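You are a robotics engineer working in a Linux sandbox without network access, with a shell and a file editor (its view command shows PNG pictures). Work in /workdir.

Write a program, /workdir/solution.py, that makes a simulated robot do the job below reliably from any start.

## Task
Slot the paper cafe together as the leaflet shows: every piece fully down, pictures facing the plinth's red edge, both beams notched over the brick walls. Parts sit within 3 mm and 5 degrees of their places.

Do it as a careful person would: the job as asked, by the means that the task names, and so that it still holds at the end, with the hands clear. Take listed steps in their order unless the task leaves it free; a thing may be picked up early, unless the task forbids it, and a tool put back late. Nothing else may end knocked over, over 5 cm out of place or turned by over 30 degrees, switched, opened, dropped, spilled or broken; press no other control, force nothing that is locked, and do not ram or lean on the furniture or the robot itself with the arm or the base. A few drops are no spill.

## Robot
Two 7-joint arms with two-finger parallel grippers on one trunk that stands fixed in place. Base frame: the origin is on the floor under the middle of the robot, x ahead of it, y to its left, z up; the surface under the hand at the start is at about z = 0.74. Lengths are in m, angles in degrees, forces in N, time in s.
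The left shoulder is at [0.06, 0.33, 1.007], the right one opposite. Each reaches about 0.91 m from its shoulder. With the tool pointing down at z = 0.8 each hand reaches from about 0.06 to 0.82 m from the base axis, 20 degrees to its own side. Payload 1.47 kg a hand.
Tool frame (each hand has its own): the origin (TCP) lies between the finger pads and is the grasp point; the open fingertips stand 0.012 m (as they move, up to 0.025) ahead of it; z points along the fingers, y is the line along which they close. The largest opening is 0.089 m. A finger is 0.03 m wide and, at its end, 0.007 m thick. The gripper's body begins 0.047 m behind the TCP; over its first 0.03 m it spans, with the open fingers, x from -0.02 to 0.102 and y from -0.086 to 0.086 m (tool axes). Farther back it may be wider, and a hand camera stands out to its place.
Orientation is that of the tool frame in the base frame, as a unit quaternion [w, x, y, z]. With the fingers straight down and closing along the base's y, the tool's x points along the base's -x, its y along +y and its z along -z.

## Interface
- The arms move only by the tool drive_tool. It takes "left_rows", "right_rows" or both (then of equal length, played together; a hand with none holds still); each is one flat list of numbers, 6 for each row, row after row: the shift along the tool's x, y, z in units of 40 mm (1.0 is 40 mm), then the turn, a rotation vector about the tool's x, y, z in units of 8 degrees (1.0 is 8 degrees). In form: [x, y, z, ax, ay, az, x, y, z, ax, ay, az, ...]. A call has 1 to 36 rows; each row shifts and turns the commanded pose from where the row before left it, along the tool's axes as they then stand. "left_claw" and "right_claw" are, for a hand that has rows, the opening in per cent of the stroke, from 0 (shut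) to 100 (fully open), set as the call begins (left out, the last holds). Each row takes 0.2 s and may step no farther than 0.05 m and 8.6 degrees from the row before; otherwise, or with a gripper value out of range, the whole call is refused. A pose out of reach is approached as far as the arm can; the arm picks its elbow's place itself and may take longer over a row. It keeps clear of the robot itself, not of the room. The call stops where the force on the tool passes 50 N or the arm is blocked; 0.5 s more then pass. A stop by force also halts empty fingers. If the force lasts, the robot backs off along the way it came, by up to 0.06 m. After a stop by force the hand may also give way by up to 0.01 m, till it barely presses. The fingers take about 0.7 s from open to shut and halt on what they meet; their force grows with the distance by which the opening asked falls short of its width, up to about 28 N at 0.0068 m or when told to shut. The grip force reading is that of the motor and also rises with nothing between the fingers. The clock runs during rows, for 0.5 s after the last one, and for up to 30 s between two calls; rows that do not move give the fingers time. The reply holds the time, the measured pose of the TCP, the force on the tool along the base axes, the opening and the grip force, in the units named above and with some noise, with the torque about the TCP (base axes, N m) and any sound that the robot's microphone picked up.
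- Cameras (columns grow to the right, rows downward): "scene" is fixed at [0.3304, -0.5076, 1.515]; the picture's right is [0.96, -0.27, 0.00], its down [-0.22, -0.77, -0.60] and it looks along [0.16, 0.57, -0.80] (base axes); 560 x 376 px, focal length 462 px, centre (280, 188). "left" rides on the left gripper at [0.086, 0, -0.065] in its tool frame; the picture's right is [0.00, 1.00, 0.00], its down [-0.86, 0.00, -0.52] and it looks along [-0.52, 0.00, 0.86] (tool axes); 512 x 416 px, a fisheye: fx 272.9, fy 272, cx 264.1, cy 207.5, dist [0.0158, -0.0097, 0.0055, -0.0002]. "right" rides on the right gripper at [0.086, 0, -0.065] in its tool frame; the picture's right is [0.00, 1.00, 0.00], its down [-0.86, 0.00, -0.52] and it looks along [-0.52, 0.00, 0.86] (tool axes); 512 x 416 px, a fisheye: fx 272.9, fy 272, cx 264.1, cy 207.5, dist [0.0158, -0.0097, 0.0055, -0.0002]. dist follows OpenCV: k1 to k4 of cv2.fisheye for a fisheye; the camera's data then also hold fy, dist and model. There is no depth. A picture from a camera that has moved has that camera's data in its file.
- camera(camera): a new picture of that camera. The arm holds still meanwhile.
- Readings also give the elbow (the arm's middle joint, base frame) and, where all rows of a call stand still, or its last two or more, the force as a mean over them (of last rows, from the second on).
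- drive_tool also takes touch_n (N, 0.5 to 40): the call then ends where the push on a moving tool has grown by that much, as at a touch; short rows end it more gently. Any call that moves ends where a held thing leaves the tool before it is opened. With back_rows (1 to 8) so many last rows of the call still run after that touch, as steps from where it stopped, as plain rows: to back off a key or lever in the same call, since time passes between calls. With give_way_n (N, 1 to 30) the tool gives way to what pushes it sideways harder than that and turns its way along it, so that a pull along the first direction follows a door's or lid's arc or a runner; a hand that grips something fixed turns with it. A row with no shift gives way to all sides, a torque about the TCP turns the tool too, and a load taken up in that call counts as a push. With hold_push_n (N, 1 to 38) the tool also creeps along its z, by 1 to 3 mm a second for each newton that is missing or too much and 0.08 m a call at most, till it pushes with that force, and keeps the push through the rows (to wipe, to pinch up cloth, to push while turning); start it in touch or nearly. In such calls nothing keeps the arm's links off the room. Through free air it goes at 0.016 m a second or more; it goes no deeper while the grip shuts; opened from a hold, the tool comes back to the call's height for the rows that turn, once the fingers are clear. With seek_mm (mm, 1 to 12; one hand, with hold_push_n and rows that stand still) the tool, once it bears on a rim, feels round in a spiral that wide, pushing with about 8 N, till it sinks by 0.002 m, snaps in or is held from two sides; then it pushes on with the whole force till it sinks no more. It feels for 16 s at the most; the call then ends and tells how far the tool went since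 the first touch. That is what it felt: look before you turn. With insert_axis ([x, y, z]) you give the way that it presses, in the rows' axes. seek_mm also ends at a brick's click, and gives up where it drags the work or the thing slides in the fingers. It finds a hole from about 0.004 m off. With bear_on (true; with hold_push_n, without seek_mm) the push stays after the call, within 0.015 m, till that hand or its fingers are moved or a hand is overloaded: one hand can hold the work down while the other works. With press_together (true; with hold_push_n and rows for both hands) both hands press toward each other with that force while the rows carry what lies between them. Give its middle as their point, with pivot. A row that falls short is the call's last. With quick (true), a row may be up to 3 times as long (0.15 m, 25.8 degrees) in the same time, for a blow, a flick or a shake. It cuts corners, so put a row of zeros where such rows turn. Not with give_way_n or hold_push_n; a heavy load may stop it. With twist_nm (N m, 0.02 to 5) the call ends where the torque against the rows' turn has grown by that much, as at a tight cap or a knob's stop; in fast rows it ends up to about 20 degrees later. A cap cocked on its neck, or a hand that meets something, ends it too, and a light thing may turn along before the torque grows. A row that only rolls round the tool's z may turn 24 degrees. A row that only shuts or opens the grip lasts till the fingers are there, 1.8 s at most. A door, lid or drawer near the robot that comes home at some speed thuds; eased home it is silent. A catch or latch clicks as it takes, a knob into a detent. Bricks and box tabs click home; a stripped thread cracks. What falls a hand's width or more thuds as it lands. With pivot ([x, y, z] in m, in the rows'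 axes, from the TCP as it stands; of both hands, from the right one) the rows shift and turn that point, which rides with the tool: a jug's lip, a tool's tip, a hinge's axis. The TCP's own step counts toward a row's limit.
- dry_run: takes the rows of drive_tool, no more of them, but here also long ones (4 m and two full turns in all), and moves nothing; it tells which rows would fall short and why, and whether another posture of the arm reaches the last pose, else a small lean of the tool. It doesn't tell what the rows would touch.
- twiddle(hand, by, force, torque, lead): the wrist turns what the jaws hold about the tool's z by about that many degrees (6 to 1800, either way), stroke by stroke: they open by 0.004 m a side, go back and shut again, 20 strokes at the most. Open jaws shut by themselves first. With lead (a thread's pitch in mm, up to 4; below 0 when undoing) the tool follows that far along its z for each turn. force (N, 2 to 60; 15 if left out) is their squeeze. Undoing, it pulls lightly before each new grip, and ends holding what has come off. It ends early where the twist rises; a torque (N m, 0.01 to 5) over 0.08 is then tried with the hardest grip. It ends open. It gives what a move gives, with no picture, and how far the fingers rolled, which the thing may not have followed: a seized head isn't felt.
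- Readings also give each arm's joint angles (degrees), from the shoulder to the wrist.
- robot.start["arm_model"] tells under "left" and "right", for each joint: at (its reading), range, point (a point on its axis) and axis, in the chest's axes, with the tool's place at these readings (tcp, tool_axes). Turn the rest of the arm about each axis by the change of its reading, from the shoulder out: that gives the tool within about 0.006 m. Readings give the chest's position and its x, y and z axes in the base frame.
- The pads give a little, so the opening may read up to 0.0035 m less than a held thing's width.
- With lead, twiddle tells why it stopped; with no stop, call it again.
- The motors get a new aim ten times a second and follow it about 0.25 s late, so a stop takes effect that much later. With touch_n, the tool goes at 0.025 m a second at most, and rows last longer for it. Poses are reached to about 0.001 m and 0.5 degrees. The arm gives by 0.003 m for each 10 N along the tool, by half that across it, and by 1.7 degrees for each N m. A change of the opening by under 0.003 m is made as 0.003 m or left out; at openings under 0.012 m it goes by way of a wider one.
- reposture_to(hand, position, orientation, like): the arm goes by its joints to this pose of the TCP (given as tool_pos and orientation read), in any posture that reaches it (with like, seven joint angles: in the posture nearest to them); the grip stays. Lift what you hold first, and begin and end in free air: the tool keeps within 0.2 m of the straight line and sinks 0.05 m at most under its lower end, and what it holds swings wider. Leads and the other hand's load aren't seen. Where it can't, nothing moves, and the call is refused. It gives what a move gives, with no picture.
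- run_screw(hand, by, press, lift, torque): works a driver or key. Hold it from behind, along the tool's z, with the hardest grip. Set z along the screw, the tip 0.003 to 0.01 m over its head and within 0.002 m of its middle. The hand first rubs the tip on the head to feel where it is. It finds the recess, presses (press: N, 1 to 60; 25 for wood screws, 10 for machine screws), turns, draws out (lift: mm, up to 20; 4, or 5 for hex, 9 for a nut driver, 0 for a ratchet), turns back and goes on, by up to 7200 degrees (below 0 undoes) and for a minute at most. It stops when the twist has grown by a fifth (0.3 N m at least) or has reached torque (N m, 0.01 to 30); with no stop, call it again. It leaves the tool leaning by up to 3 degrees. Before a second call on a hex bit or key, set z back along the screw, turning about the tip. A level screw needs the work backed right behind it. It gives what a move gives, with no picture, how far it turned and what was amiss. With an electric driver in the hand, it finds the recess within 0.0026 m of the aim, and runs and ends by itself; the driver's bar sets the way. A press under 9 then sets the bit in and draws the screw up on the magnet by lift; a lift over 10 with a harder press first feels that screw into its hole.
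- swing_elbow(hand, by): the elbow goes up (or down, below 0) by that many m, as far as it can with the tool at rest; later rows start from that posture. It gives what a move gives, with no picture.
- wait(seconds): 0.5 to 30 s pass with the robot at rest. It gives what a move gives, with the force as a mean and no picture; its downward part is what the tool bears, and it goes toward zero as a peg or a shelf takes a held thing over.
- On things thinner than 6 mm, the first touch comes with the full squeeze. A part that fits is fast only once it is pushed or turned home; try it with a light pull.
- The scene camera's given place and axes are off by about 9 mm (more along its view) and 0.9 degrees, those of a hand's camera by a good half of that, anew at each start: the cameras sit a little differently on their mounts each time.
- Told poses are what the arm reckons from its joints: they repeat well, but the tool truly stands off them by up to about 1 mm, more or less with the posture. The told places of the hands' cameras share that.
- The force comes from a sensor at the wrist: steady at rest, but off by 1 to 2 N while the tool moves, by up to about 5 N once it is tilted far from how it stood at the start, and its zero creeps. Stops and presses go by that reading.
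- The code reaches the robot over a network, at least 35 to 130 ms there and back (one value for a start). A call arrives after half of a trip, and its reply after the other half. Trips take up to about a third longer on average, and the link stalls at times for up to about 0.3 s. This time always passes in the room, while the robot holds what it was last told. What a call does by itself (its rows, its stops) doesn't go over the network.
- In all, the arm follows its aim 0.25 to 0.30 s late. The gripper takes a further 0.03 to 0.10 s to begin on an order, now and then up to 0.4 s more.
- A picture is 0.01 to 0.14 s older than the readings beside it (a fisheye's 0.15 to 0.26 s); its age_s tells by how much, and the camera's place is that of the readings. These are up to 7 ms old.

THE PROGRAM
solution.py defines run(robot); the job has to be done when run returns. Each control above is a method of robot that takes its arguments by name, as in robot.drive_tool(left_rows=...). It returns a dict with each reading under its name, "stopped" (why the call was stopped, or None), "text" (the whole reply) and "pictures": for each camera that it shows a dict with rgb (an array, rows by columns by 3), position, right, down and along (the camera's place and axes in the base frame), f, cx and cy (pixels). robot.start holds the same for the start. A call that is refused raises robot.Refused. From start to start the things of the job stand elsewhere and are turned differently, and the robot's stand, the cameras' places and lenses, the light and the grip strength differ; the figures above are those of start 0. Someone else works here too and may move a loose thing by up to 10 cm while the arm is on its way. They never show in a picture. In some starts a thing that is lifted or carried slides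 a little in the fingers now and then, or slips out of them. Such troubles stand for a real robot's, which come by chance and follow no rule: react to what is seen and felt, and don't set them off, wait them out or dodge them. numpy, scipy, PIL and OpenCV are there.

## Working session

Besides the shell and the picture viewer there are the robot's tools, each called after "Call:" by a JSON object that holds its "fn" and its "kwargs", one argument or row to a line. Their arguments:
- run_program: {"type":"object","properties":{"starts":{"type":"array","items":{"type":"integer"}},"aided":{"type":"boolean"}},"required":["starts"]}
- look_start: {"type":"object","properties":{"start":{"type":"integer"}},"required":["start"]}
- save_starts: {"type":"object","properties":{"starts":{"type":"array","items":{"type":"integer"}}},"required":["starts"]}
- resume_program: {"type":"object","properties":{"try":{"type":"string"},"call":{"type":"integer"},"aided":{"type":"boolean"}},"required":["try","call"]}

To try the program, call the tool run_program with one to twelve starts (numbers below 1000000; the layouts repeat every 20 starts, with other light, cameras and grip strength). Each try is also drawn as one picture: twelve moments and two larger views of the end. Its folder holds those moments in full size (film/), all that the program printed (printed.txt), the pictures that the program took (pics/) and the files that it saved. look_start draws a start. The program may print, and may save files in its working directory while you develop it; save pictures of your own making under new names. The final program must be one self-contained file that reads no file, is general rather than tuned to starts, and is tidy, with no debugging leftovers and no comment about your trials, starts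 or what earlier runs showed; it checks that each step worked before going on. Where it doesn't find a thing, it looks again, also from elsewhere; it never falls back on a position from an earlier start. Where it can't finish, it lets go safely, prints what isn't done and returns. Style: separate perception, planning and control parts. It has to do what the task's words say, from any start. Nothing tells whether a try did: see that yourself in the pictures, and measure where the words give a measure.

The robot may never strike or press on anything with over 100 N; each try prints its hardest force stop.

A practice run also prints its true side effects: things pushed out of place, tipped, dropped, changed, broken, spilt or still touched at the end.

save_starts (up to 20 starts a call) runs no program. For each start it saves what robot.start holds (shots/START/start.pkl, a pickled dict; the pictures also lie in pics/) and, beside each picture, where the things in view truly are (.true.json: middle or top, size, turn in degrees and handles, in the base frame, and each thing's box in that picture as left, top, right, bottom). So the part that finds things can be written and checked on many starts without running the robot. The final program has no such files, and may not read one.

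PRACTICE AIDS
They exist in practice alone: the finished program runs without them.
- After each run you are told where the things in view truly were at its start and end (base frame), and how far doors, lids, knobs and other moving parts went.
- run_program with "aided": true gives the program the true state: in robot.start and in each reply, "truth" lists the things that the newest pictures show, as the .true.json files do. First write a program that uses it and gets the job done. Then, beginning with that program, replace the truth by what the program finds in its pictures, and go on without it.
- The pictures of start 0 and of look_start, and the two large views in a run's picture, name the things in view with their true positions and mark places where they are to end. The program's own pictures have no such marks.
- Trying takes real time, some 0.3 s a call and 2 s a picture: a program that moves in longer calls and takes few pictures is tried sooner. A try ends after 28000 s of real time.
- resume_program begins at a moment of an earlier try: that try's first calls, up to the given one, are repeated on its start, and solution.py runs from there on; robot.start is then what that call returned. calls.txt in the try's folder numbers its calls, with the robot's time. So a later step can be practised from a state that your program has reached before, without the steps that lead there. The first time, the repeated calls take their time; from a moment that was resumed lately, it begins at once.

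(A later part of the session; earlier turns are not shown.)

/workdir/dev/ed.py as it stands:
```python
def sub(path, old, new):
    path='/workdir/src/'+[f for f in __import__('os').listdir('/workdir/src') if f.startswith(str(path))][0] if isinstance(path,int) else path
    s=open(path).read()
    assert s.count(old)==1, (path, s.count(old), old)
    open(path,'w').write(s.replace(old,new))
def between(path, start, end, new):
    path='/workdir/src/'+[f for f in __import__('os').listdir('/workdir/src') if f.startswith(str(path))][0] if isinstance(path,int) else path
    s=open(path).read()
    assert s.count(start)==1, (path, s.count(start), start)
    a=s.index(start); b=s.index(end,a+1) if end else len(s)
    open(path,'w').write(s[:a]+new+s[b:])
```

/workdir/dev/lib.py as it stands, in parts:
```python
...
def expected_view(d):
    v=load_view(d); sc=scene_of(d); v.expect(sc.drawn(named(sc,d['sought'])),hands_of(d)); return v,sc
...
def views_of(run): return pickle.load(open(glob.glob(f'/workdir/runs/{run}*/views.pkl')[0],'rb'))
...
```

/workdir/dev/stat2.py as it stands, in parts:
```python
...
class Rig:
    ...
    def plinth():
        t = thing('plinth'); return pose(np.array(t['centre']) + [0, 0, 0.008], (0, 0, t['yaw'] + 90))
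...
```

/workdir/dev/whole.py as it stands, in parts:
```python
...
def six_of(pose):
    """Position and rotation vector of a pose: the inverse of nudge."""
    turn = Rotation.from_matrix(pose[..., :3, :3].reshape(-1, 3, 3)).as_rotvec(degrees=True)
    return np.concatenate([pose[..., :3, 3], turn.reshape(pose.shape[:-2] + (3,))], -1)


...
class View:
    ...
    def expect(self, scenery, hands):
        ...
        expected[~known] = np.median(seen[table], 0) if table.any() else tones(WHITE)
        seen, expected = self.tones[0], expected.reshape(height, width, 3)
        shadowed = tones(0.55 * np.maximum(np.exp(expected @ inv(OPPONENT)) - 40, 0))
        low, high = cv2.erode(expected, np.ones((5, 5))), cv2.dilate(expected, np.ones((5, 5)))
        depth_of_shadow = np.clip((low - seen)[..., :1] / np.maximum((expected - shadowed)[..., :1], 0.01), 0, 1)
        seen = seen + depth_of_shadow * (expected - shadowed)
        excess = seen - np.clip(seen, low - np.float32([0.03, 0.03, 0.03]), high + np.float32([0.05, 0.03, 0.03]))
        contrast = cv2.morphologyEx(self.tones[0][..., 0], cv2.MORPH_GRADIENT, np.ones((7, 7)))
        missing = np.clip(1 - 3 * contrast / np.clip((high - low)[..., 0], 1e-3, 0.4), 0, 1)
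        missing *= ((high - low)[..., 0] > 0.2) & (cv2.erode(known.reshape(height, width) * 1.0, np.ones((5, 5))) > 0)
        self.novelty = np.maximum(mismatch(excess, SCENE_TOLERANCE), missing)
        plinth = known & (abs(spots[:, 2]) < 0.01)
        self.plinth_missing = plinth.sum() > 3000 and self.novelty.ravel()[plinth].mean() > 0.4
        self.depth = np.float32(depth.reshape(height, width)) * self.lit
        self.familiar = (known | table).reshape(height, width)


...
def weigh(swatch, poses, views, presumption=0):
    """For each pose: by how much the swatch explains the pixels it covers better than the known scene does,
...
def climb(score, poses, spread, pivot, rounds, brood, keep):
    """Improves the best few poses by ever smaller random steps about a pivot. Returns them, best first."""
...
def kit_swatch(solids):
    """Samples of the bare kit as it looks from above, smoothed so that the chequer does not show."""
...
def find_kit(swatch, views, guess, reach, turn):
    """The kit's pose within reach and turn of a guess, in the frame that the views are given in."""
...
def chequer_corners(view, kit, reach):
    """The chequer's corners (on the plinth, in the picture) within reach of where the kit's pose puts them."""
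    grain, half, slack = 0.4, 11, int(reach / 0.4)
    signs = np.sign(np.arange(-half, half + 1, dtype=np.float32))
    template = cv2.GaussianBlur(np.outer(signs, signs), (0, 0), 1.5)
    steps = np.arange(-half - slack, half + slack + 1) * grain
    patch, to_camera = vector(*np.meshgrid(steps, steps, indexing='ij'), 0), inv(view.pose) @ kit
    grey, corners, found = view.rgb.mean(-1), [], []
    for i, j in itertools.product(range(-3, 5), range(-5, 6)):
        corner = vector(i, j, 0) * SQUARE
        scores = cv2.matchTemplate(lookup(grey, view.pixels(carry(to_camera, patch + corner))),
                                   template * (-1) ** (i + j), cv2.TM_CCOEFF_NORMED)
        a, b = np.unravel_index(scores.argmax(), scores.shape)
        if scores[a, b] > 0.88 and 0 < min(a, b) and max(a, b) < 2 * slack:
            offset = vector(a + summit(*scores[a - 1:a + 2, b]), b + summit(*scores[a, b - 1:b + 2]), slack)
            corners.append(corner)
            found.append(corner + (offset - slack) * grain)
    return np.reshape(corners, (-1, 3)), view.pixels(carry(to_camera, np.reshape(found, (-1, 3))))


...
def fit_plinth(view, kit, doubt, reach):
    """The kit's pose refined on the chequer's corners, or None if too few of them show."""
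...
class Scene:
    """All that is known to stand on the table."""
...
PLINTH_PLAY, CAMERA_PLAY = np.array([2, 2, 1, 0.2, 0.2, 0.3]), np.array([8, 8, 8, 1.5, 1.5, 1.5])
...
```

View /workdir/view/a.png

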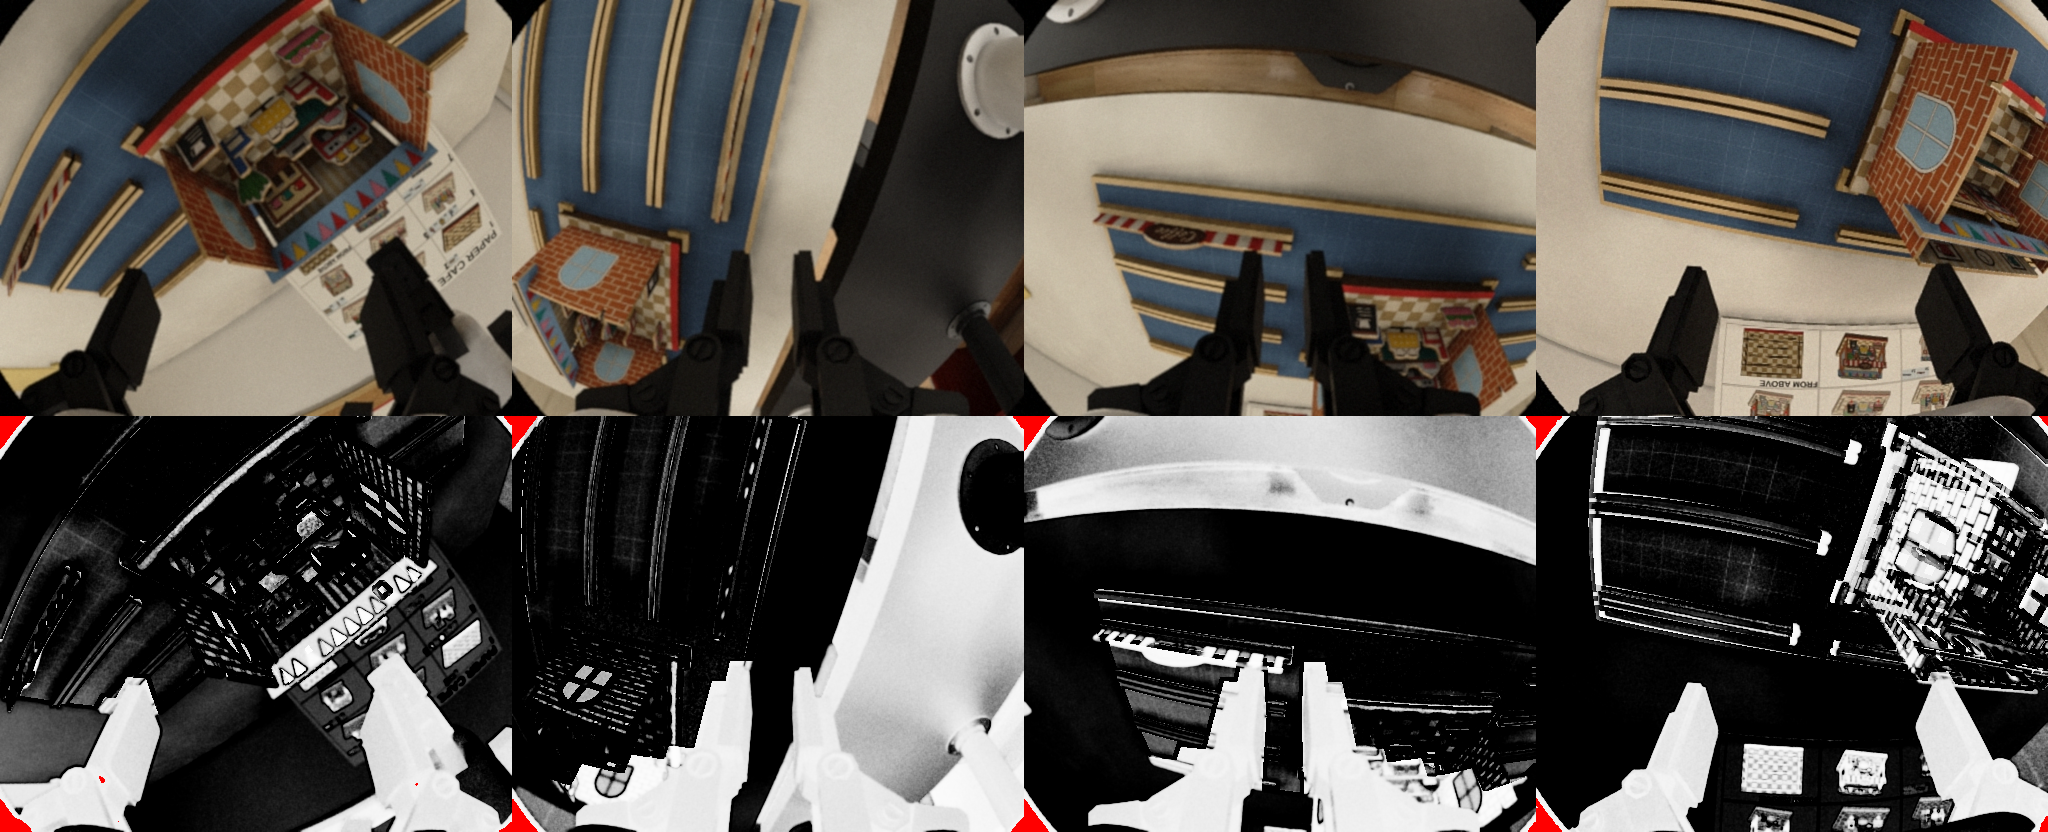

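```bash
cd /workdir; head -5 runs/018*/calls.txt | cut -c1-150; sed -n '404,408p' runs/018*/calls.txt | cut -c1-150; cat > dev/b1.py <<'E'
from lib import *
import whole
sw=kit_swatch(Scene().kit)
def job(a):
    run,d=a
    v,sc=expected_view(d)
    arm=d['arms'][d['arm']=='right']
    err=None
    if d['truth']:
        th=d['truth']['things'] if isinstance(d['truth'],dict) else d['truth']
        pl=[t for t in th if 'plinth' in t['name']]
        if pl: err=np.array(pl[0]['centre'])[:2]*1000-arm['kit'][:2,3]
    fit=fit_plinth(v,np.eye(4),PLINTH_PLAY,3)
    v.novelty[:]=0.7
    t=time.process_time()
    f=find_kit(sw,[v],np.eye(4),60,8)
    g0=weigh(sw,climb(lambda p:weigh(sw,p,[v]),np.eye(4)[None],np.array([1,1,1,0,0,.3]),np.eye(4),3,12,1),[v])[0]
    return run,d['call'],d['arm'][0],str(d['sought'])[:8],fit is not None,err,six_of(f.pose)[[0,1,2,5]],round(f.gain-g0,3),round(f.gain,2),round(f.cover,2),round(f.likeness,2),round(time.process_time()-t,2)
from multiprocessing import Pool
L=[(r,d) for r in sys.argv[1:] for d in views_of(r)]
R=Pool(2).map(job,L,4)
pickle.dump(R,open('/workdir/view/b1.pkl','wb'))
print(len(R),'no chequer',sum(not r[4] for r in R))
for r in R:
    if norm(r[6][:2])>4 or (r[5] is not None and norm(r[5])>4): print(*r)
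E
cd dev; export OMP_NUM_THREADS=1; time python b1.py 018 015 | cut -c1-150
```

```text
1 2.8 s reposture_to
2 4.8 s reposture_to
3 5.5 s dry_run
4 8.0 s drive_tool
5 8.1 s camera
404 724.5 s drive_tool
405 726.4 s drive_tool
406 728.1 s drive_tool
407 730.0 s drive_tool
408 730.3 s dry_run
350 no chequer 106
018 188 l round ta True [-0.53  1.87] [-1.6   9.24  2.49  0.09] 0.006 0.05 0.14 0.8 0.16
018 221 r red chai True [-0.04 -0.5 ] [-4.14 -1.29  2.18  1.22] 0.002 0.08 0.21 0.89 0.2
018 243 r flower b False [0.71 0.21] [-18.23 -44.39   1.69   5.69] 0.007 0.02 0.09 0.57 0.17
018 265 l chalkboa False [0.28 0.42] [12.73 51.08  6.19  3.83] 0.011 0.04 0.16 0.43 0.2
018 319 l left bri False [ 0.02 -0.23] [-18.98 -23.49  -0.02  15.44] 0.008 0.01 0.07 0.49 0.22
018 327 l None False [ 0.02 -0.23] [-4.75  0.94  0.   -0.65] 0.003 0.05 0.27 0.8 0.22
018 342 r right br False [0.66 0.03] [33.78 -0.32  1.34  1.67] 0.005 0.01 0.15 0.28 0.2
018 379 r right br True [-0.11  0.33] [ 0.18  6.58 -1.11  4.67] -0.002 0.03 0.21 0.37 0.19
018 382 r left bri True [-0.56  0.37] [  1.05 -28.32  -1.16   2.38] 0.011 0.04 0.19 0.63 0.17
018 411 l right br False [ 1.88 10.25] [0.2  7.68 2.92 0.42] 0.008 0.03 0.24 0.7 0.22
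018 415 l right br False [ 1.88 10.25] [-33.29  36.02  -1.27   2.62] 0.014 0.01 0.07 0.28 0.19
018 418 l left bri False [ 1.88 10.25] [ 48.93 -52.41  -1.15   8.4 ] 0.026 0.04 0.12 0.44 0.18
018 421 l left bri False [ 1.88 10.25] [17.53 -3.89 -1.32 -0.61] 0.018 0.03 0.13 0.33 0.17
018 426 r None False [ 4.69 24.91] [ 6.53 27.03  5.26  2.8 ] 0.011 0.02 0.14 0.52 0.21
018 429 l awning b False [ 4.88 24.25] [ 1.78 26.24  3.13 -1.21] 0.007 0.01 0.09 0.66 0.18
018 436 l awning b False [ 4.88 24.25] [  6.65 -32.39   0.     0.02] 0.005 0.01 0.08 0.54 0.21
018 439 l awning b False [ 4.88 24.25] [ 9.28 83.83  0.01 -1.56] 0.008 0.01 0.08 0.6 0.18
018 442 l awning b False [ 4.88 24.25] [ 3.74 -6.53 -1.21 -0.67] 0.005 0.01 0.06 0.56 0.18
018 453 l left bri False [ 4.88 24.25] [ 17.34 -68.24  -1.37   2.01] 0.003 0.01 0.06 0.51 0.2
018 456 l left bri False [ 4.88 24.25] [12.41 20.95 -1.41  5.1 ] 0.006 0.01 0.13 0.23 0.23
018 459 l left bri False [ 4.88 24.25] [ 46.28 -45.53  -1.31  20.3 ] 0.005 0.01 0.07 0.31 0.24
018 462 l left bri False [ 4.88 24.25] [ 4.55 25.48  2.36 -1.61] 0.026 0.02 0.21 0.75 0.21
018 465 l left bri False [ 4.88 24.25] [11.63 24.79 -1.28  3.93] 0.007 0.01 0.09 0.7 0.19
018 468 l left bri False [ 4.88 24.25] [16.44  5.8  -1.14 -5.42] 0.016 0.03 0.21 0.15 0.2
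018 477 l None False [ 4.88 23.25] [ 5.29 23.27 -1.23 -1.62] 0.033 0.04 0.23 0.7 0.22
018 481 r left bri False [ 4.69 23.91] [ 8.43 12.73 -1.28 -5.5 ] 0.022 0.02 0.08 0.53 0.19
018 491 l None False [ 4.88 23.25] [ 4.65 24.7  -0.27 -0.97] 0.041 0.05 0.3 0.68 0.2
018 492 r left bri False [ 4.69 23.91] [12.02  9.8  -1.33 -4.01] 0.018 0.02 0.08 0.58 0.18
018 505 l None False [ 4.88 23.25] [ 9.25 22.63 -0.04  1.14] 0.05 0.05 0.3 0.72 0.2
018 508 r left bri False [ 4.69 23.91] [ 7.9   5.96 -0.86 -5.67] 0.014 0.02 0.12 0.47 0.18
018 517 l None False [ 4.88 22.25] [ 3.74 22.52 -0.25  0.82] 0.028 0.03 0.25 0.72 0.24
018 518 r left bri False [ 4.69 22.91] [ 6.1   5.46 -0.9  -5.95] 0.013 0.02 0.12 0.44 0.23
018 529 l None False [ 4.88 22.25] [ 3.67 23.74  2.84 -3.27] 0.038 0.05 0.37 0.66 0.19
018 533 r left bri False [ 4.69 22.91] [ 1.62 53.09 -1.    1.64] 0.009 0.02 0.11 0.6 0.18
018 547 l None False [ 4.88 22.25] [ 3.31 26.07  7.16 -0.89] 0.044 0.06 0.41 0.73 0.21
018 550 r left bri False [ 4.69 22.91] [-7.71  9.98 -0.68  3.61] 0.017 0.02 0.13 0.41 0.2
018 563 l None False [ 4.88 22.25] [ 2.69 24.17  1.89 -1.99] 0.036 0.06 0.4 0.73 0.21
018 567 r left bri False [ 4.69 22.91] [ 6.06 54.28 -0.85  0.16] 0.016 0.03 0.14 0.66 0.2
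018 581 l None False [ 1.88 22.25] [ 2.88 24.13  0.43 -1.14] 0.032 0.06 0.38 0.72 0.23
018 584 r left bri False [ 1.69 22.91] [-10.88  11.96  -0.59   2.1 ] 0.017 0.01 0.1 0.35 0.21
018 597 l None False [-4.12 23.25] [-3.37 24.82 -0.03 -0.93] 0.044 0.07 0.37 0.71 0.19
018 601 r left bri False [-4.31 23.91] [-14.07   8.6   -0.8    4.65] 0.014 0.02 0.1 0.51 0.2
018 606 l None False [-4.12 23.25] [-4.28 24.64  1.71 -1.13] 0.041 0.05 0.39 0.69 0.21
018 609 r left bri False [-4.31 23.91] [-16.27   8.39   1.42   3.52] 0.016 0.02 0.13 0.4 0.19
018 614 l None False [-4.12 23.25] [-4.43 25.6  -0.42  1.08] 0.038 0.05 0.37 0.67 0.21
018 636 r right br False [ -0.65 -29.9 ] [ -6.57 -30.23  -0.98   1.46] 0.023 0.03 0.14 0.74 0.17
018 639 r right br True [ -0.31 -29.51] [  0.55 -29.58   0.52   0.1 ] 0.034 0.06 0.26 0.81 0.2
018 642 r right br True [  0.27 -29.66] [  2.08 -29.22   4.82  -0.31] 0.021 0.05 0.27 0.72 0.18
018 645 r right br True [  0.08 -29.29] [ -0.2  -31.43  -1.14  -1.08] 0.032 0.06 0.19 0.82 0.18
018 651 l right br True [ -0.09 -29.54] [  0.28 -29.74  -0.12   0.01] 0.042 0.08 0.22 0.84 0.18
018 654 l right br True [ -0.26 -29.23] [  1.1  -28.59   2.26   0.15] 0.03 0.06 0.19 0.82 0.16
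018 658 l right br True [  0.01 -29.64] [ -1.27 -31.28   3.07  -0.29] 0.013 0.04 0.16 0.78 0.19
018 661 l right br True [ -0.54 -29.21] [  1.84 -30.23  -0.6   -0.55] 0.024 0.05 0.25 0.72 0.25
018 664 l right br False [ -0.54 -29.21] [  1.35 -23.71   4.63   1.6 ] 0.01 0.03 0.06 0.82 0.21
018 668 l right br False [ -0.54 -29.21] [ -7.85 -46.01  -0.26  -1.88] 0.004 0.01 0.02 0.75 0.18
018 673 l right br True [ -0.41 -28.79] [ -1.91 -28.39   3.21   0.16] 0.009 0.03 0.09 0.77 0.16
018 677 l right br True [  0.11 -29.04] [  0.79 -31.69   0.73  -0.58] 0.008 0.03 0.08 0.81 0.16
018 680 l right br True [ -0.33 -29.27] [  1.62 -30.11   1.03   0.46] 0.023 0.05 0.15 0.88 0.18
018 683 l right br False [ -0.33 -29.27] [ -6.44 -49.36   0.76  12.99] 0.002 0.0 0.03 0.3 0.17
018 686 l right br False [ -0.33 -29.27] [-34.79 -59.19   0.94  -6.51] 0.009 0.02 0.03 0.83 0.19
018 689 l right br False [ -0.33 -29.27] [ -4.15 -28.71   3.51   0.13] 0.006 0.01 0.04 0.78 0.15
018 702 l right br True [  0.59 -29.27] [ -0.15 -29.55   2.7    0.1 ] 0.01 0.03 0.07 0.84 0.17
018 705 l right br True [ -0.17 -29.42] [  1.63 -29.87   1.05   0.11] 0.024 0.05 0.16 0.89 0.2
018 709 l right br True [ -0.04 -28.49] [ -3.03 -27.48   3.82  -0.19] 0.005 0.02 0.08 0.74 0.18
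018 713 l right br False None [ -3.45 -32.96   1.39  -1.  ] 0.002 0.0 0.01 0.74 0.16
018 716 l right br False [ -0.04 -28.49] [  2.46 -33.9    2.34   1.21] 0.01 0.02 0.04 0.8 0.2
018 719 l right br False [ -0.04 -28.49] [ 16.58 -28.55   0.84   4.26] 0.008 0.03 0.08 0.83 0.22
018 732 l right br True [  0.28 -28.81] [  1.17 -30.04   1.61  -0.12] 0.013 0.03 0.11 0.85 0.19
018 735 l right br True [  0.56 -28.51] [  0.78 -29.94   1.74   0.04] 0.01 0.03 0.09 0.86 0.17
018 738 l right br True [  0.78 -29.26] [  0.49 -31.34   1.94  -0.19] 0.006 0.01 0.05 0.77 0.17
018 741 l right br False None [ -3.17 -26.69   3.22  -0.19] 0.003 0.0 0.01 0.68 0.16
018 744 l right br False [  0.78 -29.26] [ -0.53 -37.26   3.69   0.72] 0.009 0.02 0.05 0.79 0.18
018 748 l right br False [  0.78 -29.26] [  3.75 -30.04   1.64   1.19] 0.014 0.02 0.05 0.82 0.2
018 762 l right br True [  0.29 -29.15] [ -0.77 -28.43   3.55  -0.41] 0.014 0.04 0.12 0.84 0.19
018 765 l right br True [  0.18 -28.26] [  2.34 -29.19   2.5    0.58] 0.013 0.04 0.11 0.86 0.19
018 768 l right br False None [ -3.08 -30.84   2.24  -0.17] 0.003 0.01 0.03 0.77 0.16
018 771 l right br False None [  0.07 -27.7    3.92  -0.07] 0.003 0.0 0.01 0.77 0.15
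018 774 l right br False [  0.18 -28.26] [-11.67  56.39   0.69  -5.94] 0.004 0.01 0.03 0.44 0.18
018 777 l right br False [  0.18 -28.26] [  3.38 -48.45   4.01   1.72] 0.008 0.01 0.04 0.81 0.18
018 790 l right br True [  0.17 -27.63] [ -1.09 -29.49   2.56   0.21] 0.007 0.02 0.05 0.83 0.15
018 793 l right br True [  0.47 -29.17] [  1.01 -20.5    6.33  -0.09] 0.01 0.04 0.13 0.83 0.17
018 796 l right br False [  0.47 -29.17] [ -9.8  -23.22  -1.17  -2.04] 0.006 0.01 0.03 0.89 0.17
018 799 l right br False [  0.47 -29.17] [  3.22 -31.12   0.09   0.7 ] 0.01 0.03 0.06 0.88 0.16
018 803 l right br False [  0.47 -29.17] [  3.   -27.68   2.36   1.51] 0.008 0.01 0.03 0.86 0.18
018 806 l right br False [  0.47 -29.17] [  1.8  -20.78   1.84   0.82] 0.009 0.03 0.07 0.89 0.17
018 819 l right br False [  0.47 -29.17] [ 22.22 -31.53   2.48   4.92] 0.005 0.01 0.03 0.85 0.16
018 822 l right br False None [ -3.8  -30.34   5.48  -0.9 ] 0.003 0.01 0.03 0.92 0.17
018 825 l right br False None [ -2.52 -30.41   1.33  -0.55] 0.003 0.01 0.03 0.81 0.15
018 828 l right br False None [ -3.21 -31.13   3.3   -0.1 ] 0.001 0.0 0.01 0.81 0.15
018 831 l right br False [  0.47 -29.17] [  2.54 -26.59   1.6    1.15] 0.003 0.0 0.01 0.24 0.17
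018 835 l right br False [  0.47 -29.17] [ -8.19 -35.31   2.72  -1.39] 0.007 0.02 0.04 0.94 0.2
018 838 l None True [ -0.14 -29.49] [ -0.64 -29.25   2.86  -0.29] 0.009 0.05 0.19 0.76 0.2
018 843 r None True [ -0.21 -29.16] [ -1.67 -29.42   4.2   -0.66] 0.021 0.03 0.21 0.76 0.19
018 846 r espresso True [ -0.03 -29.51] [  1.28 -29.69  -1.     0.53] 0.041 0.06 0.29 0.74 0.21
018 849 r espresso True [  0.16 -29.71] [  1.58 -30.32   0.47  -0.41] 0.047 0.08 0.28 0.84 0.2
018 852 r espresso True [ -0.08 -29.98] [ -1.64 -29.93  -0.3    0.48] 0.066 0.11 0.42 0.81 0.21
018 855 r dresser True [  0.13 -29.65] [  0.81 -30.74  -0.77  -1.14] 0.043 0.08 0.37 0.72 0.22
018 858 r dresser True [ -0.04 -29.67] [  0.54 -29.95   0.01  -0.26] 0.07 0.1 0.41 0.83 0.21
018 861 r dresser True [ -0.45 -29.95] [ -3.43 -29.38   2.44  -0.1 ] 0.019 0.05 0.33 0.72 0.22
018 864 r pot plan True [ -0.34 -29.84] [  0.62 -30.     1.47  -0.59] 0.051 0.08 0.36 0.75 0.21
018 867 r pot plan True [ -0.41 -29.6 ] [ -0.84 -27.99  -1.08   0.08] 0.022 0.07 0.31 0.74 0.2
018 870 r pot plan True [ -0.25 -30.12] [ -1.23 -30.25   0.71   0.6 ] 0.06 0.11 0.35 0.83 0.22
018 873 r counter True [ -0.34 -29.98] [  2.08 -31.22  -1.08   0.1 ] 0.03 0.07 0.32 0.72 0.2
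018 876 r counter True [  0.22 -29.51] [ -0.45 -31.16  -0.76  -1.38] 0.064 0.08 0.31 0.77 0.21
018 879 r blue cha True [ -0.08 -29.93] [  1.65 -31.38  -0.64  -0.08] 0.019 0.05 0.27 0.76 0.22
018 882 r blue cha True [ -0.18 -29.45] [  0.64 -29.73  -0.44  -0.42] 0.064 0.08 0.36 0.78 0.2
018 885 r blue cha True [ -0.62 -29.33] [  0.78 -31.13  -1.18   0.67] 0.02 0.06 0.27 0.73 0.22
018 888 r round ta True [ -0.17 -29.54] [ -1.18 -58.18   1.67  -1.6 ] 0.026 0.04 0.24 0.7 0.23
018 891 r round ta True [ -0.69 -29.57] [  1.38 -32.41  -0.87  -0.85] 0.023 0.04 0.24 0.77 0.21
018 894 r red chai True [ -0.33 -29.74] [ -0.82 -30.77   2.15  -0.68] 0.023 0.06 0.31 0.75 0.22
018 897 r red chai True [ -0.28 -29.43] [  0.97 -31.26   1.09  -0.37] 0.032 0.07 0.28 0.81 0.21
018 900 r red chai True [  0.28 -29.51] [ -0.49 -31.31  -1.02  -0.93] 0.035 0.08 0.31 0.77 0.2
018 903 r flower b False [  0.28 -29.51] [  2.09 -32.49  -0.02  -0.09] 0.022 0.04 0.18 0.78 0.2
018 906 r flower b True [  0.41 -29.77] [  1.3  -30.85  -0.43  -0.04] 0.023 0.05 0.23 0.81 0.21
018 909 r striped  True [  0.03 -29.67] [  0.89 -30.7   -1.01  -0.62] 0.036 0.07 0.29 0.75 0.21
018 912 r striped  True [  0.38 -29.7 ] [ -0.08 -30.06   1.35   0.79] 0.038 0.06 0.34 0.68 0.21
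018 915 r striped  True [  0.12 -29.46] [ -0.85 -30.41  -1.04  -1.82] 0.03 0.05 0.28 0.65 0.2
018 920 l espresso True [ -0.46 -29.68] [  0.77 -31.11  -1.07  -0.25] 0.03 0.07 0.25 0.82 0.23
018 923 l espresso True [ -0.59 -30.51] [ -0.16 -29.85  -0.26   1.01] 0.047 0.09 0.33 0.8 0.22
018 926 l espresso True [  0.08 -30.59] [ -1.87 -28.67  -0.87  -1.13] 0.007 0.04 0.17 0.82 0.19
018 929 l espresso False [  0.08 -30.59] [ -0.66 -30.11  -0.02   0.16] 0.003 0.01 0.22 0.72 0.22
018 932 l espresso False [  0.08 -30.59] [  0.07 -31.59   2.51  -0.  ] 0.004 0.01 0.26 0.72 0.22
018 935 l espresso True [  0.1  -29.66] [  1.27 -29.71   0.02  -0.49] 0.019 0.03 0.24 0.54 0.2
018 938 l espresso True [ -0.12 -29.87] [ -0.38 -29.73   0.33   0.42] 0.045 0.05 0.29 0.65 0.18
018 941 l espresso True [ -0.31 -30.1 ] [  1.11 -30.35   0.98   0.29] 0.023 0.03 0.23 0.73 0.22
018 944 l espresso False [ -0.31 -30.1 ] [-17.32  57.48  -1.16  12.83] 0.006 0.01 0.11 0.45 0.21
018 947 l espresso True [ -0.51 -29.83] [ -1.04 -28.96  -0.25  -0.75] 0.033 0.07 0.31 0.72 0.22
018 950 l espresso True [ -0.59 -29.82] [  0.46 -29.6   -0.49  -0.01] 0.081 0.09 0.39 0.77 0.19
018 953 l espresso False [ -0.59 -29.82] [  0.11 -30.14   4.84   0.12] 0.042 0.05 0.46 0.57 0.21
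018 956 l espresso True [ -0.84 -29.77] [  1.71 -30.27   1.    -0.71] 0.046 0.07 0.3 0.81 0.21
018 959 l espresso True [ -0.09 -28.9 ] [  0.16 -30.96  -0.69   0.16] 0.029 0.06 0.24 0.81 0.21
018 962 l espresso True [ -0.14 -29.9 ] [  1.64 -31.42  -0.29   0.04] 0.011 0.05 0.16 0.81 0.17
018 965 l espresso True [ -0.13 -29.21] [ -1.36 -28.95   1.56   0.01] 0.02 0.04 0.13 0.78 0.18
018 968 l espresso False [ -0.13 -29.21] [  0.39 -31.29  -0.03  -0.13] 0.016 0.04 0.1 0.89 0.2
018 971 l espresso True [ -0.08 -29.41] [  0.79 -29.27   0.32   0.14] 0.013 0.06 0.16 0.9 0.17
018 974 l espresso True [  0.82 -30.06] [  2.58 -30.2    0.62   0.67] 0.014 0.04 0.12 0.85 0.17
018 977 l espresso False [  0.82 -30.06] [ -3.21 -31.63  -0.43  -0.52] 0.002 0.02 0.08 0.75 0.17
018 980 l espresso False [  0.82 -30.06] [  2.87 -30.93   0.01   0.72] 0.013 0.03 0.1 0.84 0.18
018 983 l espresso True [ -0.57 -29.38] [  1.1  -31.53  -0.94  -0.41] 0.024 0.06 0.22 0.85 0.19
018 986 l espresso False [ -0.57 -29.38] [ 14.72 -31.85   1.26   3.16] 0.018 0.03 0.07 0.83 0.19
018 989 l espresso False [ -0.57 -29.38] [14.31 83.86 -0.78  4.99] 0.009 0.03 0.11 0.33 0.18
018 992 l espresso False [ -0.57 -29.38] [ -0.53 -30.1    0.     0.4 ] 0.013 0.05 0.14 0.86 0.19
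018 995 l espresso True [  0.02 -29.86] [  1.51 -30.28   0.4    0.34] 0.011 0.03 0.08 0.9 0.16
018 998 l espresso False [  0.02 -29.86] [ -2.29 -31.43   3.14  -0.6 ] 0.034 0.05 0.18 0.81 0.2
018 1001 l espresso True [  0.3  -28.71] [ -2.15 -31.04  -0.33  -1.15] 0.01 0.03 0.07 0.84 0.16
018 1004 l espresso True [ -0.25 -29.23] [  0.99 -29.59   0.     0.29] 0.012 0.04 0.11 0.87 0.19
018 1008 l espresso False [ -0.25 -29.23] [  1.81 -30.77   0.32   1.04] 0.016 0.04 0.1 0.92 0.2
018 1014 r espresso True [ -0.37 -30.7 ] [ -0.29 -28.65  -0.06   0.08] 0.026 0.05 0.15 0.86 0.19
018 1018 r espresso True [  0.06 -30.44] [ -1.35 -29.59   1.12   0.54] 0.054 0.08 0.28 0.84 0.21
018 1021 r espresso False [  0.06 -30.44] [  1.99 -31.98  -0.76   1.08] 0.013 0.02 0.21 0.72 0.21
018 1024 r espresso False [  0.06 -30.44] [ -1.62 -29.16  -0.8    0.69] 0.014 0.02 0.08 0.8 0.19
018 1027 r espresso False [  0.06 -30.44] [ -1.04 -32.16  -0.55   2.61] 0.019 0.03 0.25 0.76 0.21
018 1030 r espresso True [ -0.25 -29.62] [  1.84 -29.93  -0.82  -0.9 ] 0.042 0.06 0.27 0.72 0.21
018 1033 r espresso True [ -0.28 -29.89] [ -0.61 -29.98   2.18   0.43] 0.034 0.05 0.24 0.78 0.2
018 1036 r espresso False [ -0.28 -29.89] [  0.77 -29.22  -0.7   -0.05] 0.025 0.05 0.16 0.86 0.17
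018 1039 r espresso False [ -0.28 -29.89] [ -0.71 -32.08   2.09   0.41] 0.017 0.03 0.1 0.83 0.17
018 1042 r espresso False [ -0.28 -29.89] [ -0.81 -29.93   1.55   0.7 ] 0.033 0.04 0.25 0.66 0.2
018 1045 r espresso True [ -0.24 -29.53] [  0.49 -29.98   0.6   -0.11] 0.085 0.13 0.5 0.82 0.19
018 1048 r espresso True [  0.02 -30.47] [ -0.27 -32.34   2.74   0.79] 0.062 0.08 0.37 0.77 0.23
018 1053 l espresso True [ -0.24 -29.99] [  0.81 -29.81   0.19   0.06] 0.036 0.08 0.33 0.76 0.21
018 1056 l espresso True [  0.34 -29.46] [ -1.25 -31.68  -0.87  -0.42] 0.024 0.06 0.22 0.83 0.22
018 1059 l espresso True [ -0.08 -30.37] [ -4.21 -31.38  -0.79  -1.89] 0.007 0.03 0.18 0.77 0.24
018 1062 l espresso True [ -0.66 -29.82] [  1.16 -29.33   0.37  -0.29] 0.051 0.07 0.31 0.78 0.19
018 1065 l espresso False [ -0.66 -29.82] [ -0.17 -27.59  -1.03  -1.09] 0.013 0.01 0.23 0.75 0.2
018 1072 l espresso True [ -0.42 -30.66] [  0.89 -29.88   1.82   0.28] 0.058 0.08 0.32 0.79 0.22
018 1075 l espresso True [  0.01 -29.99] [  0.65 -29.43   3.85  -0.12] 0.047 0.09 0.36 0.82 0.2
018 1078 l espresso False [  0.01 -29.99] [ -1.43 -29.59  -0.79   0.66] 0.008 0.02 0.18 0.76 0.18
018 1081 l espresso False [  0.01 -29.99] [ -6.38 -35.03  -1.13   4.52] 0.003 0.0 0.12 0.66 0.21
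018 1084 l espresso False [  0.01 -29.99] [  1.01 -31.28  -1.29   1.13] 0.014 0.02 0.23 0.69 0.18
018 1087 l espresso False [  0.01 -29.99] [ -0.86 -31.87  -0.65   3.37] 0.011 0.02 0.21 0.7 0.22
018 1090 l espresso False [  0.01 -29.99] [  0.58 -29.27   6.24  -0.06] 0.017 0.02 0.22 0.76 0.19
018 1093 l espresso True [ -0.07 -30.11] [  0.83 -32.02  -0.77   0.74] 0.017 0.03 0.18 0.76 0.19
018 1096 l espresso True [ -0.1  -30.54] [  0.39 -29.96   0.01   0.92] 0.027 0.06 0.3 0.71 0.2
018 1099 l espresso True [  0.07 -30.37] [ -0.   -30.49  -0.84  -0.85] 0.037 0.08 0.26 0.83 0.2
015 218 l round ta True [0.98 0.53] [-1.7  22.41  4.5  -0.38] 0.008 0.04 0.13 0.69 0.2
015 268 r flower b False [1.05 0.14] [-19.28 -40.82   0.82   4.88] 0.005 0.02 0.08 0.59 0.19
015 304 l chalkboa False [1.83 1.06] [11.11  6.25  1.12  3.06] 0.002 0.05 0.13 0.53 0.2
015 420 l left bri False [1.47 0.79] [  1.71 -28.54   0.14  19.27] 0.007 0.01 0.05 0.56 0.19
015 434 l left bri True [1.87 0.6 ] [-0.07 59.99  1.59  0.44] -0.001 0.03 0.2 0.46 0.17
015 446 l left bri True [1.06 1.85] [-3.3  32.24  2.63 -6.26] 0.004 0.02 0.25 0.31 0.16
015 451 l left bri True [1.8  2.03] [ 0.87 35.03  6.23 -4.67] 0.001 0.02 0.18 0.42 0.19
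015 464 l left bri True [1.15 1.97] [ 0.48 29.82 -0.76 -3.45] 0.004 0.04 0.39 0.2 0.21
015 467 l left bri True [1.56 1.74] [ 7.16 22.04  5.16 -3.23] 0.005 0.02 0.25 0.3 0.19
015 478 l left bri True [0.68 1.03] [ 4.84 -0.83 -0.67  3.39] 0.003 0.04 0.2 0.61 0.18
015 484 l left bri True [1.39 1.71] [-0.31 32.6   4.04 -4.22] 0.002 0.03 0.43 0.3 0.19
015 487 l left bri True [1.25 0.86] [-2.79 32.87  2.55 -7.08] 0.006 0.02 0.28 0.35 0.18
015 506 l left bri True [1.02 0.41] [ 3.56 -2.89 -0.35  2.06] 0.002 0.04 0.24 0.59 0.18
015 515 l left bri True [1.5  1.45] [-12.27  29.2    2.69  -8.58] 0.007 0.02 0.27 0.31 0.21
015 531 l left bri True [1.45 0.65] [15.11 18.96  3.32  4.32] -0.0 0.02 0.16 0.43 0.19
015 540 l left bri True [1.62 1.46] [-1.32 28.25 -0.2  -4.95] 0.006 0.03 0.42 0.31 0.21
015 543 l left bri True [1.01 1.13] [12.28 22.92  7.04 -1.13] 0.009 0.02 0.24 0.33 0.18
015 568 l left bri True [0.79 1.78] [13.76 16.76  3.47 -0.85] 0.01 0.03 0.34 0.27 0.21
015 571 l left bri True [1.2  1.39] [16.93 -0.31 -0.19 12.33] 0.005 0.03 0.26 0.41 0.21
015 587 l left bri True [1.48 0.77] [12.46 25.12  6.57 -1.2 ] 0.005 0.02 0.12 0.45 0.17
015 590 l left bri True [1.27 1.38] [ 9.52 -3.95  0.3   6.69] 0.001 0.02 0.18 0.44 0.2
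015 611 r right br False [0.88 0.31] [-42.41   2.92   0.7  -11.09] 0.01 0.01 0.07 0.43 0.19
015 630 l right br True [1.29 1.05] [-14.29  14.76  -1.33   0.16] 0.002 0.02 0.23 0.22 0.2
015 687 l striped  True [1.01 0.99] [4.38 0.26 0.2  3.17] 0.002 0.03 0.22 0.4 0.21
015 703 l striped  True [1.55 1.22] [-12.87  14.36  -0.52   1.53] 0.003 0.03 0.27 0.32 0.16
real	2m30.001s
user	4m32.525s
sys	0m3.480s
```

```bash
cd /workdir/dev; cat > /tmp/p.py <<'E'
from ed import *
sub(3,"""        plinth = known & (abs(spots[:, 2]) < 0.01)
        self.plinth_missing = plinth.sum() > 3000 and self.novelty.ravel()[plinth].mean() > 0.4
""","""        chequer = (abs(spots - (4, 0, 0)) < (66, 87, 0.01)).all(-1)
        landmarks = edges.ravel() & ~chequer & (abs(spots[:, :2]) < (90, 130)).all(-1)
        self.misfit = self.novelty.ravel()[landmarks].sum() / (landmarks.sum() + 500)
        self.nl = landmarks.sum()
""")
sub(3,"""        missing = np.clip(1 - 3 * contrast / np.clip((high - low)[..., 0], 1e-3, 0.4), 0, 1)
        missing *= ((high - low)[..., 0] > 0.2) & (cv2.erode(known.reshape(height, width) * 1.0, np.ones((5, 5))) > 0)
""","""        edges = ((high - low)[..., 0] > 0.2) & (cv2.erode(known.reshape(height, width) * 1.0, np.ones((5, 5))) > 0)
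        missing = np.clip(1 - 3 * contrast / np.clip((high - low)[..., 0], 1e-3, 0.4), 0, 1) * edges
""")
sub(3,"itertools.product(range(-3, 5), range(-5, 6))","itertools.product(range(-4, 5), range(-5, 6))")
E
python /tmp/p.py 2>&1 | tail -3 || true; cp /tmp/p.py ./p_.py; python p_.py 2>&1 | tail -1; grep -n "misfit\|range(-4, 5)" ../src/3*; cat > b2.py <<'E'
from lib import *
def job(a):
    run,d=a
    v,sc=expected_view(d)
    arm=d['arms'][d['arm']=='right']
    err=None
    if d['truth']:
        th=d['truth']['things'] if isinstance(d['truth'],dict) else d['truth']
        pl=[t for t in th if 'plinth' in t['name']]
        if pl: err=norm(np.array(pl[0]['centre'])[:2]*1000-arm['kit'][:2,3])
    fit=fit_plinth(v,np.eye(4),PLINTH_PLAY,3)
    return run,d['call'],d['arm'][0],str(d['sought'])[:8],fit is not None,err,round(v.misfit,2),v.nl
from multiprocessing import Pool
L=[(r,d) for r in sys.argv[1:] for d in views_of(r) if d['call']<900]
R=Pool(2).map(job,L,4)
pickle.dump(R,open('/workdir/view/b2.pkl','wb'))
ok=[r for r in R if r[5] is not None and r[5]<4]; bad=[r for r in R if r[5] is not None and r[5]>=4]
print(len(ok),'no chequer',sum(not r[4] for r in ok))
bins=np.arange(0,0.81,0.05)
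print(bins); print(np.histogram([r[6] for r in ok],bins)[0]); print(np.histogram([r[6] for r in bad],bins)[0])
print('ok high',[(r[0],r[1],r[6]) for r in ok if r[6]>0.25])
print('bad low',[(r[0],r[1],r[6],r[7]) for r in bad if r[6]<0.35])
E
OMP_NUM_THREADS=1 python b2.py 018 015 014 | sed 's/np.[a-z0-9]*//g' | cut -c1-1500
```

```text
  File "/tmp/p.py", line 1, in <module>
    from ed import *
ModuleNotFoundError: No module named 'ed'
85:        self.misfit = self.novelty.ravel()[landmarks].sum() / (landmarks.sum() + 500)
314:    for i, j in itertools.product(range(-4, 5), range(-5, 6)):
406 no chequer 25
[0.   0.05 0.1  0.15 0.2  0.25 0.3  0.35 0.4  0.45 0.5  0.55 0.6  0.65 0.7  0.75 0.8 ]
[204 175  23   1   3   0   0   0   0   0   0   0   0   0   0   0]
[10  1  3 10 22 31  8  6  4  0  0  0  0  0  0  0]
ok high []
bad low [('018', 411, (0.22), (17686)), ('018', 415, (0.23), (16735)), ('018', 418, (0.32), (9154)), ('018', 421, (0.17), (24821)), ('018', 426, (0.26), (21514)), ('018', 429, (0.26), (18858)), ('018', 436, (0.27), (17122)), ('018', 439, (0.26), (17621)), ('018', 442, (0.24), (16849)), ('018', 453, (0.23), (11517)), ('018', 456, (0.22), (11875)), ('018', 462, (0.26), (14063)), ('018', 465, (0.29), (14453)), ('018', 468, (0.26), (11434)), ('018', 481, (0.28), (21059)), ('018', 492, (0.26), (20913)), ('018', 505, (0.31), (17283)), ('018', 508, (0.33), (24914)), ('018', 518, (0.32), (23844)), ('018', 533, (0.16), (13643)), ('018', 550, (0.27), (25931)), ('018', 567, (0.23), (20480)), ('018', 584, (0.28), (28405)), ('018', 601, (0.21), (23714)), ('018', 609, (0.24), (21001)), ('018', 636, (0.21), (8457)), ('018', 639, (0.21), (14105)), ('018', 642, (0.18), (9650)), ('018', 645, (0.22), (20062)), ('018', 651, (0.21), (15189)), ('018', 654, (0.22), (15309)), ('018',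 658, (0.26), (15496)), ('018', 661, (0.17), (11712)), ('018', 664, (0.15), (664)), ('018', 668, (0.28), (791)), ('018', 673, (0.21), (6793)), ('018', 677, (0.19), (7686)), ('018', 680, (0.3), (6562)), ('018', 683, (0.0), (0)), ('018', 686, (0.0), (0)), ('018', 689, (0.09), (1068)), ('018', 702, (0.21), (2448)), ('018', 705, (0.33), (5522)), ('018', 709, (0.21), (9735)), ('018', 716, (0.0), (62)), ('018', 719, (0.23), (303)), ('018', 732, (0.28), (10192)), ('018', 735, (0.27), (2307)), ('018', 738, (0.16), (4887)), ('018
```

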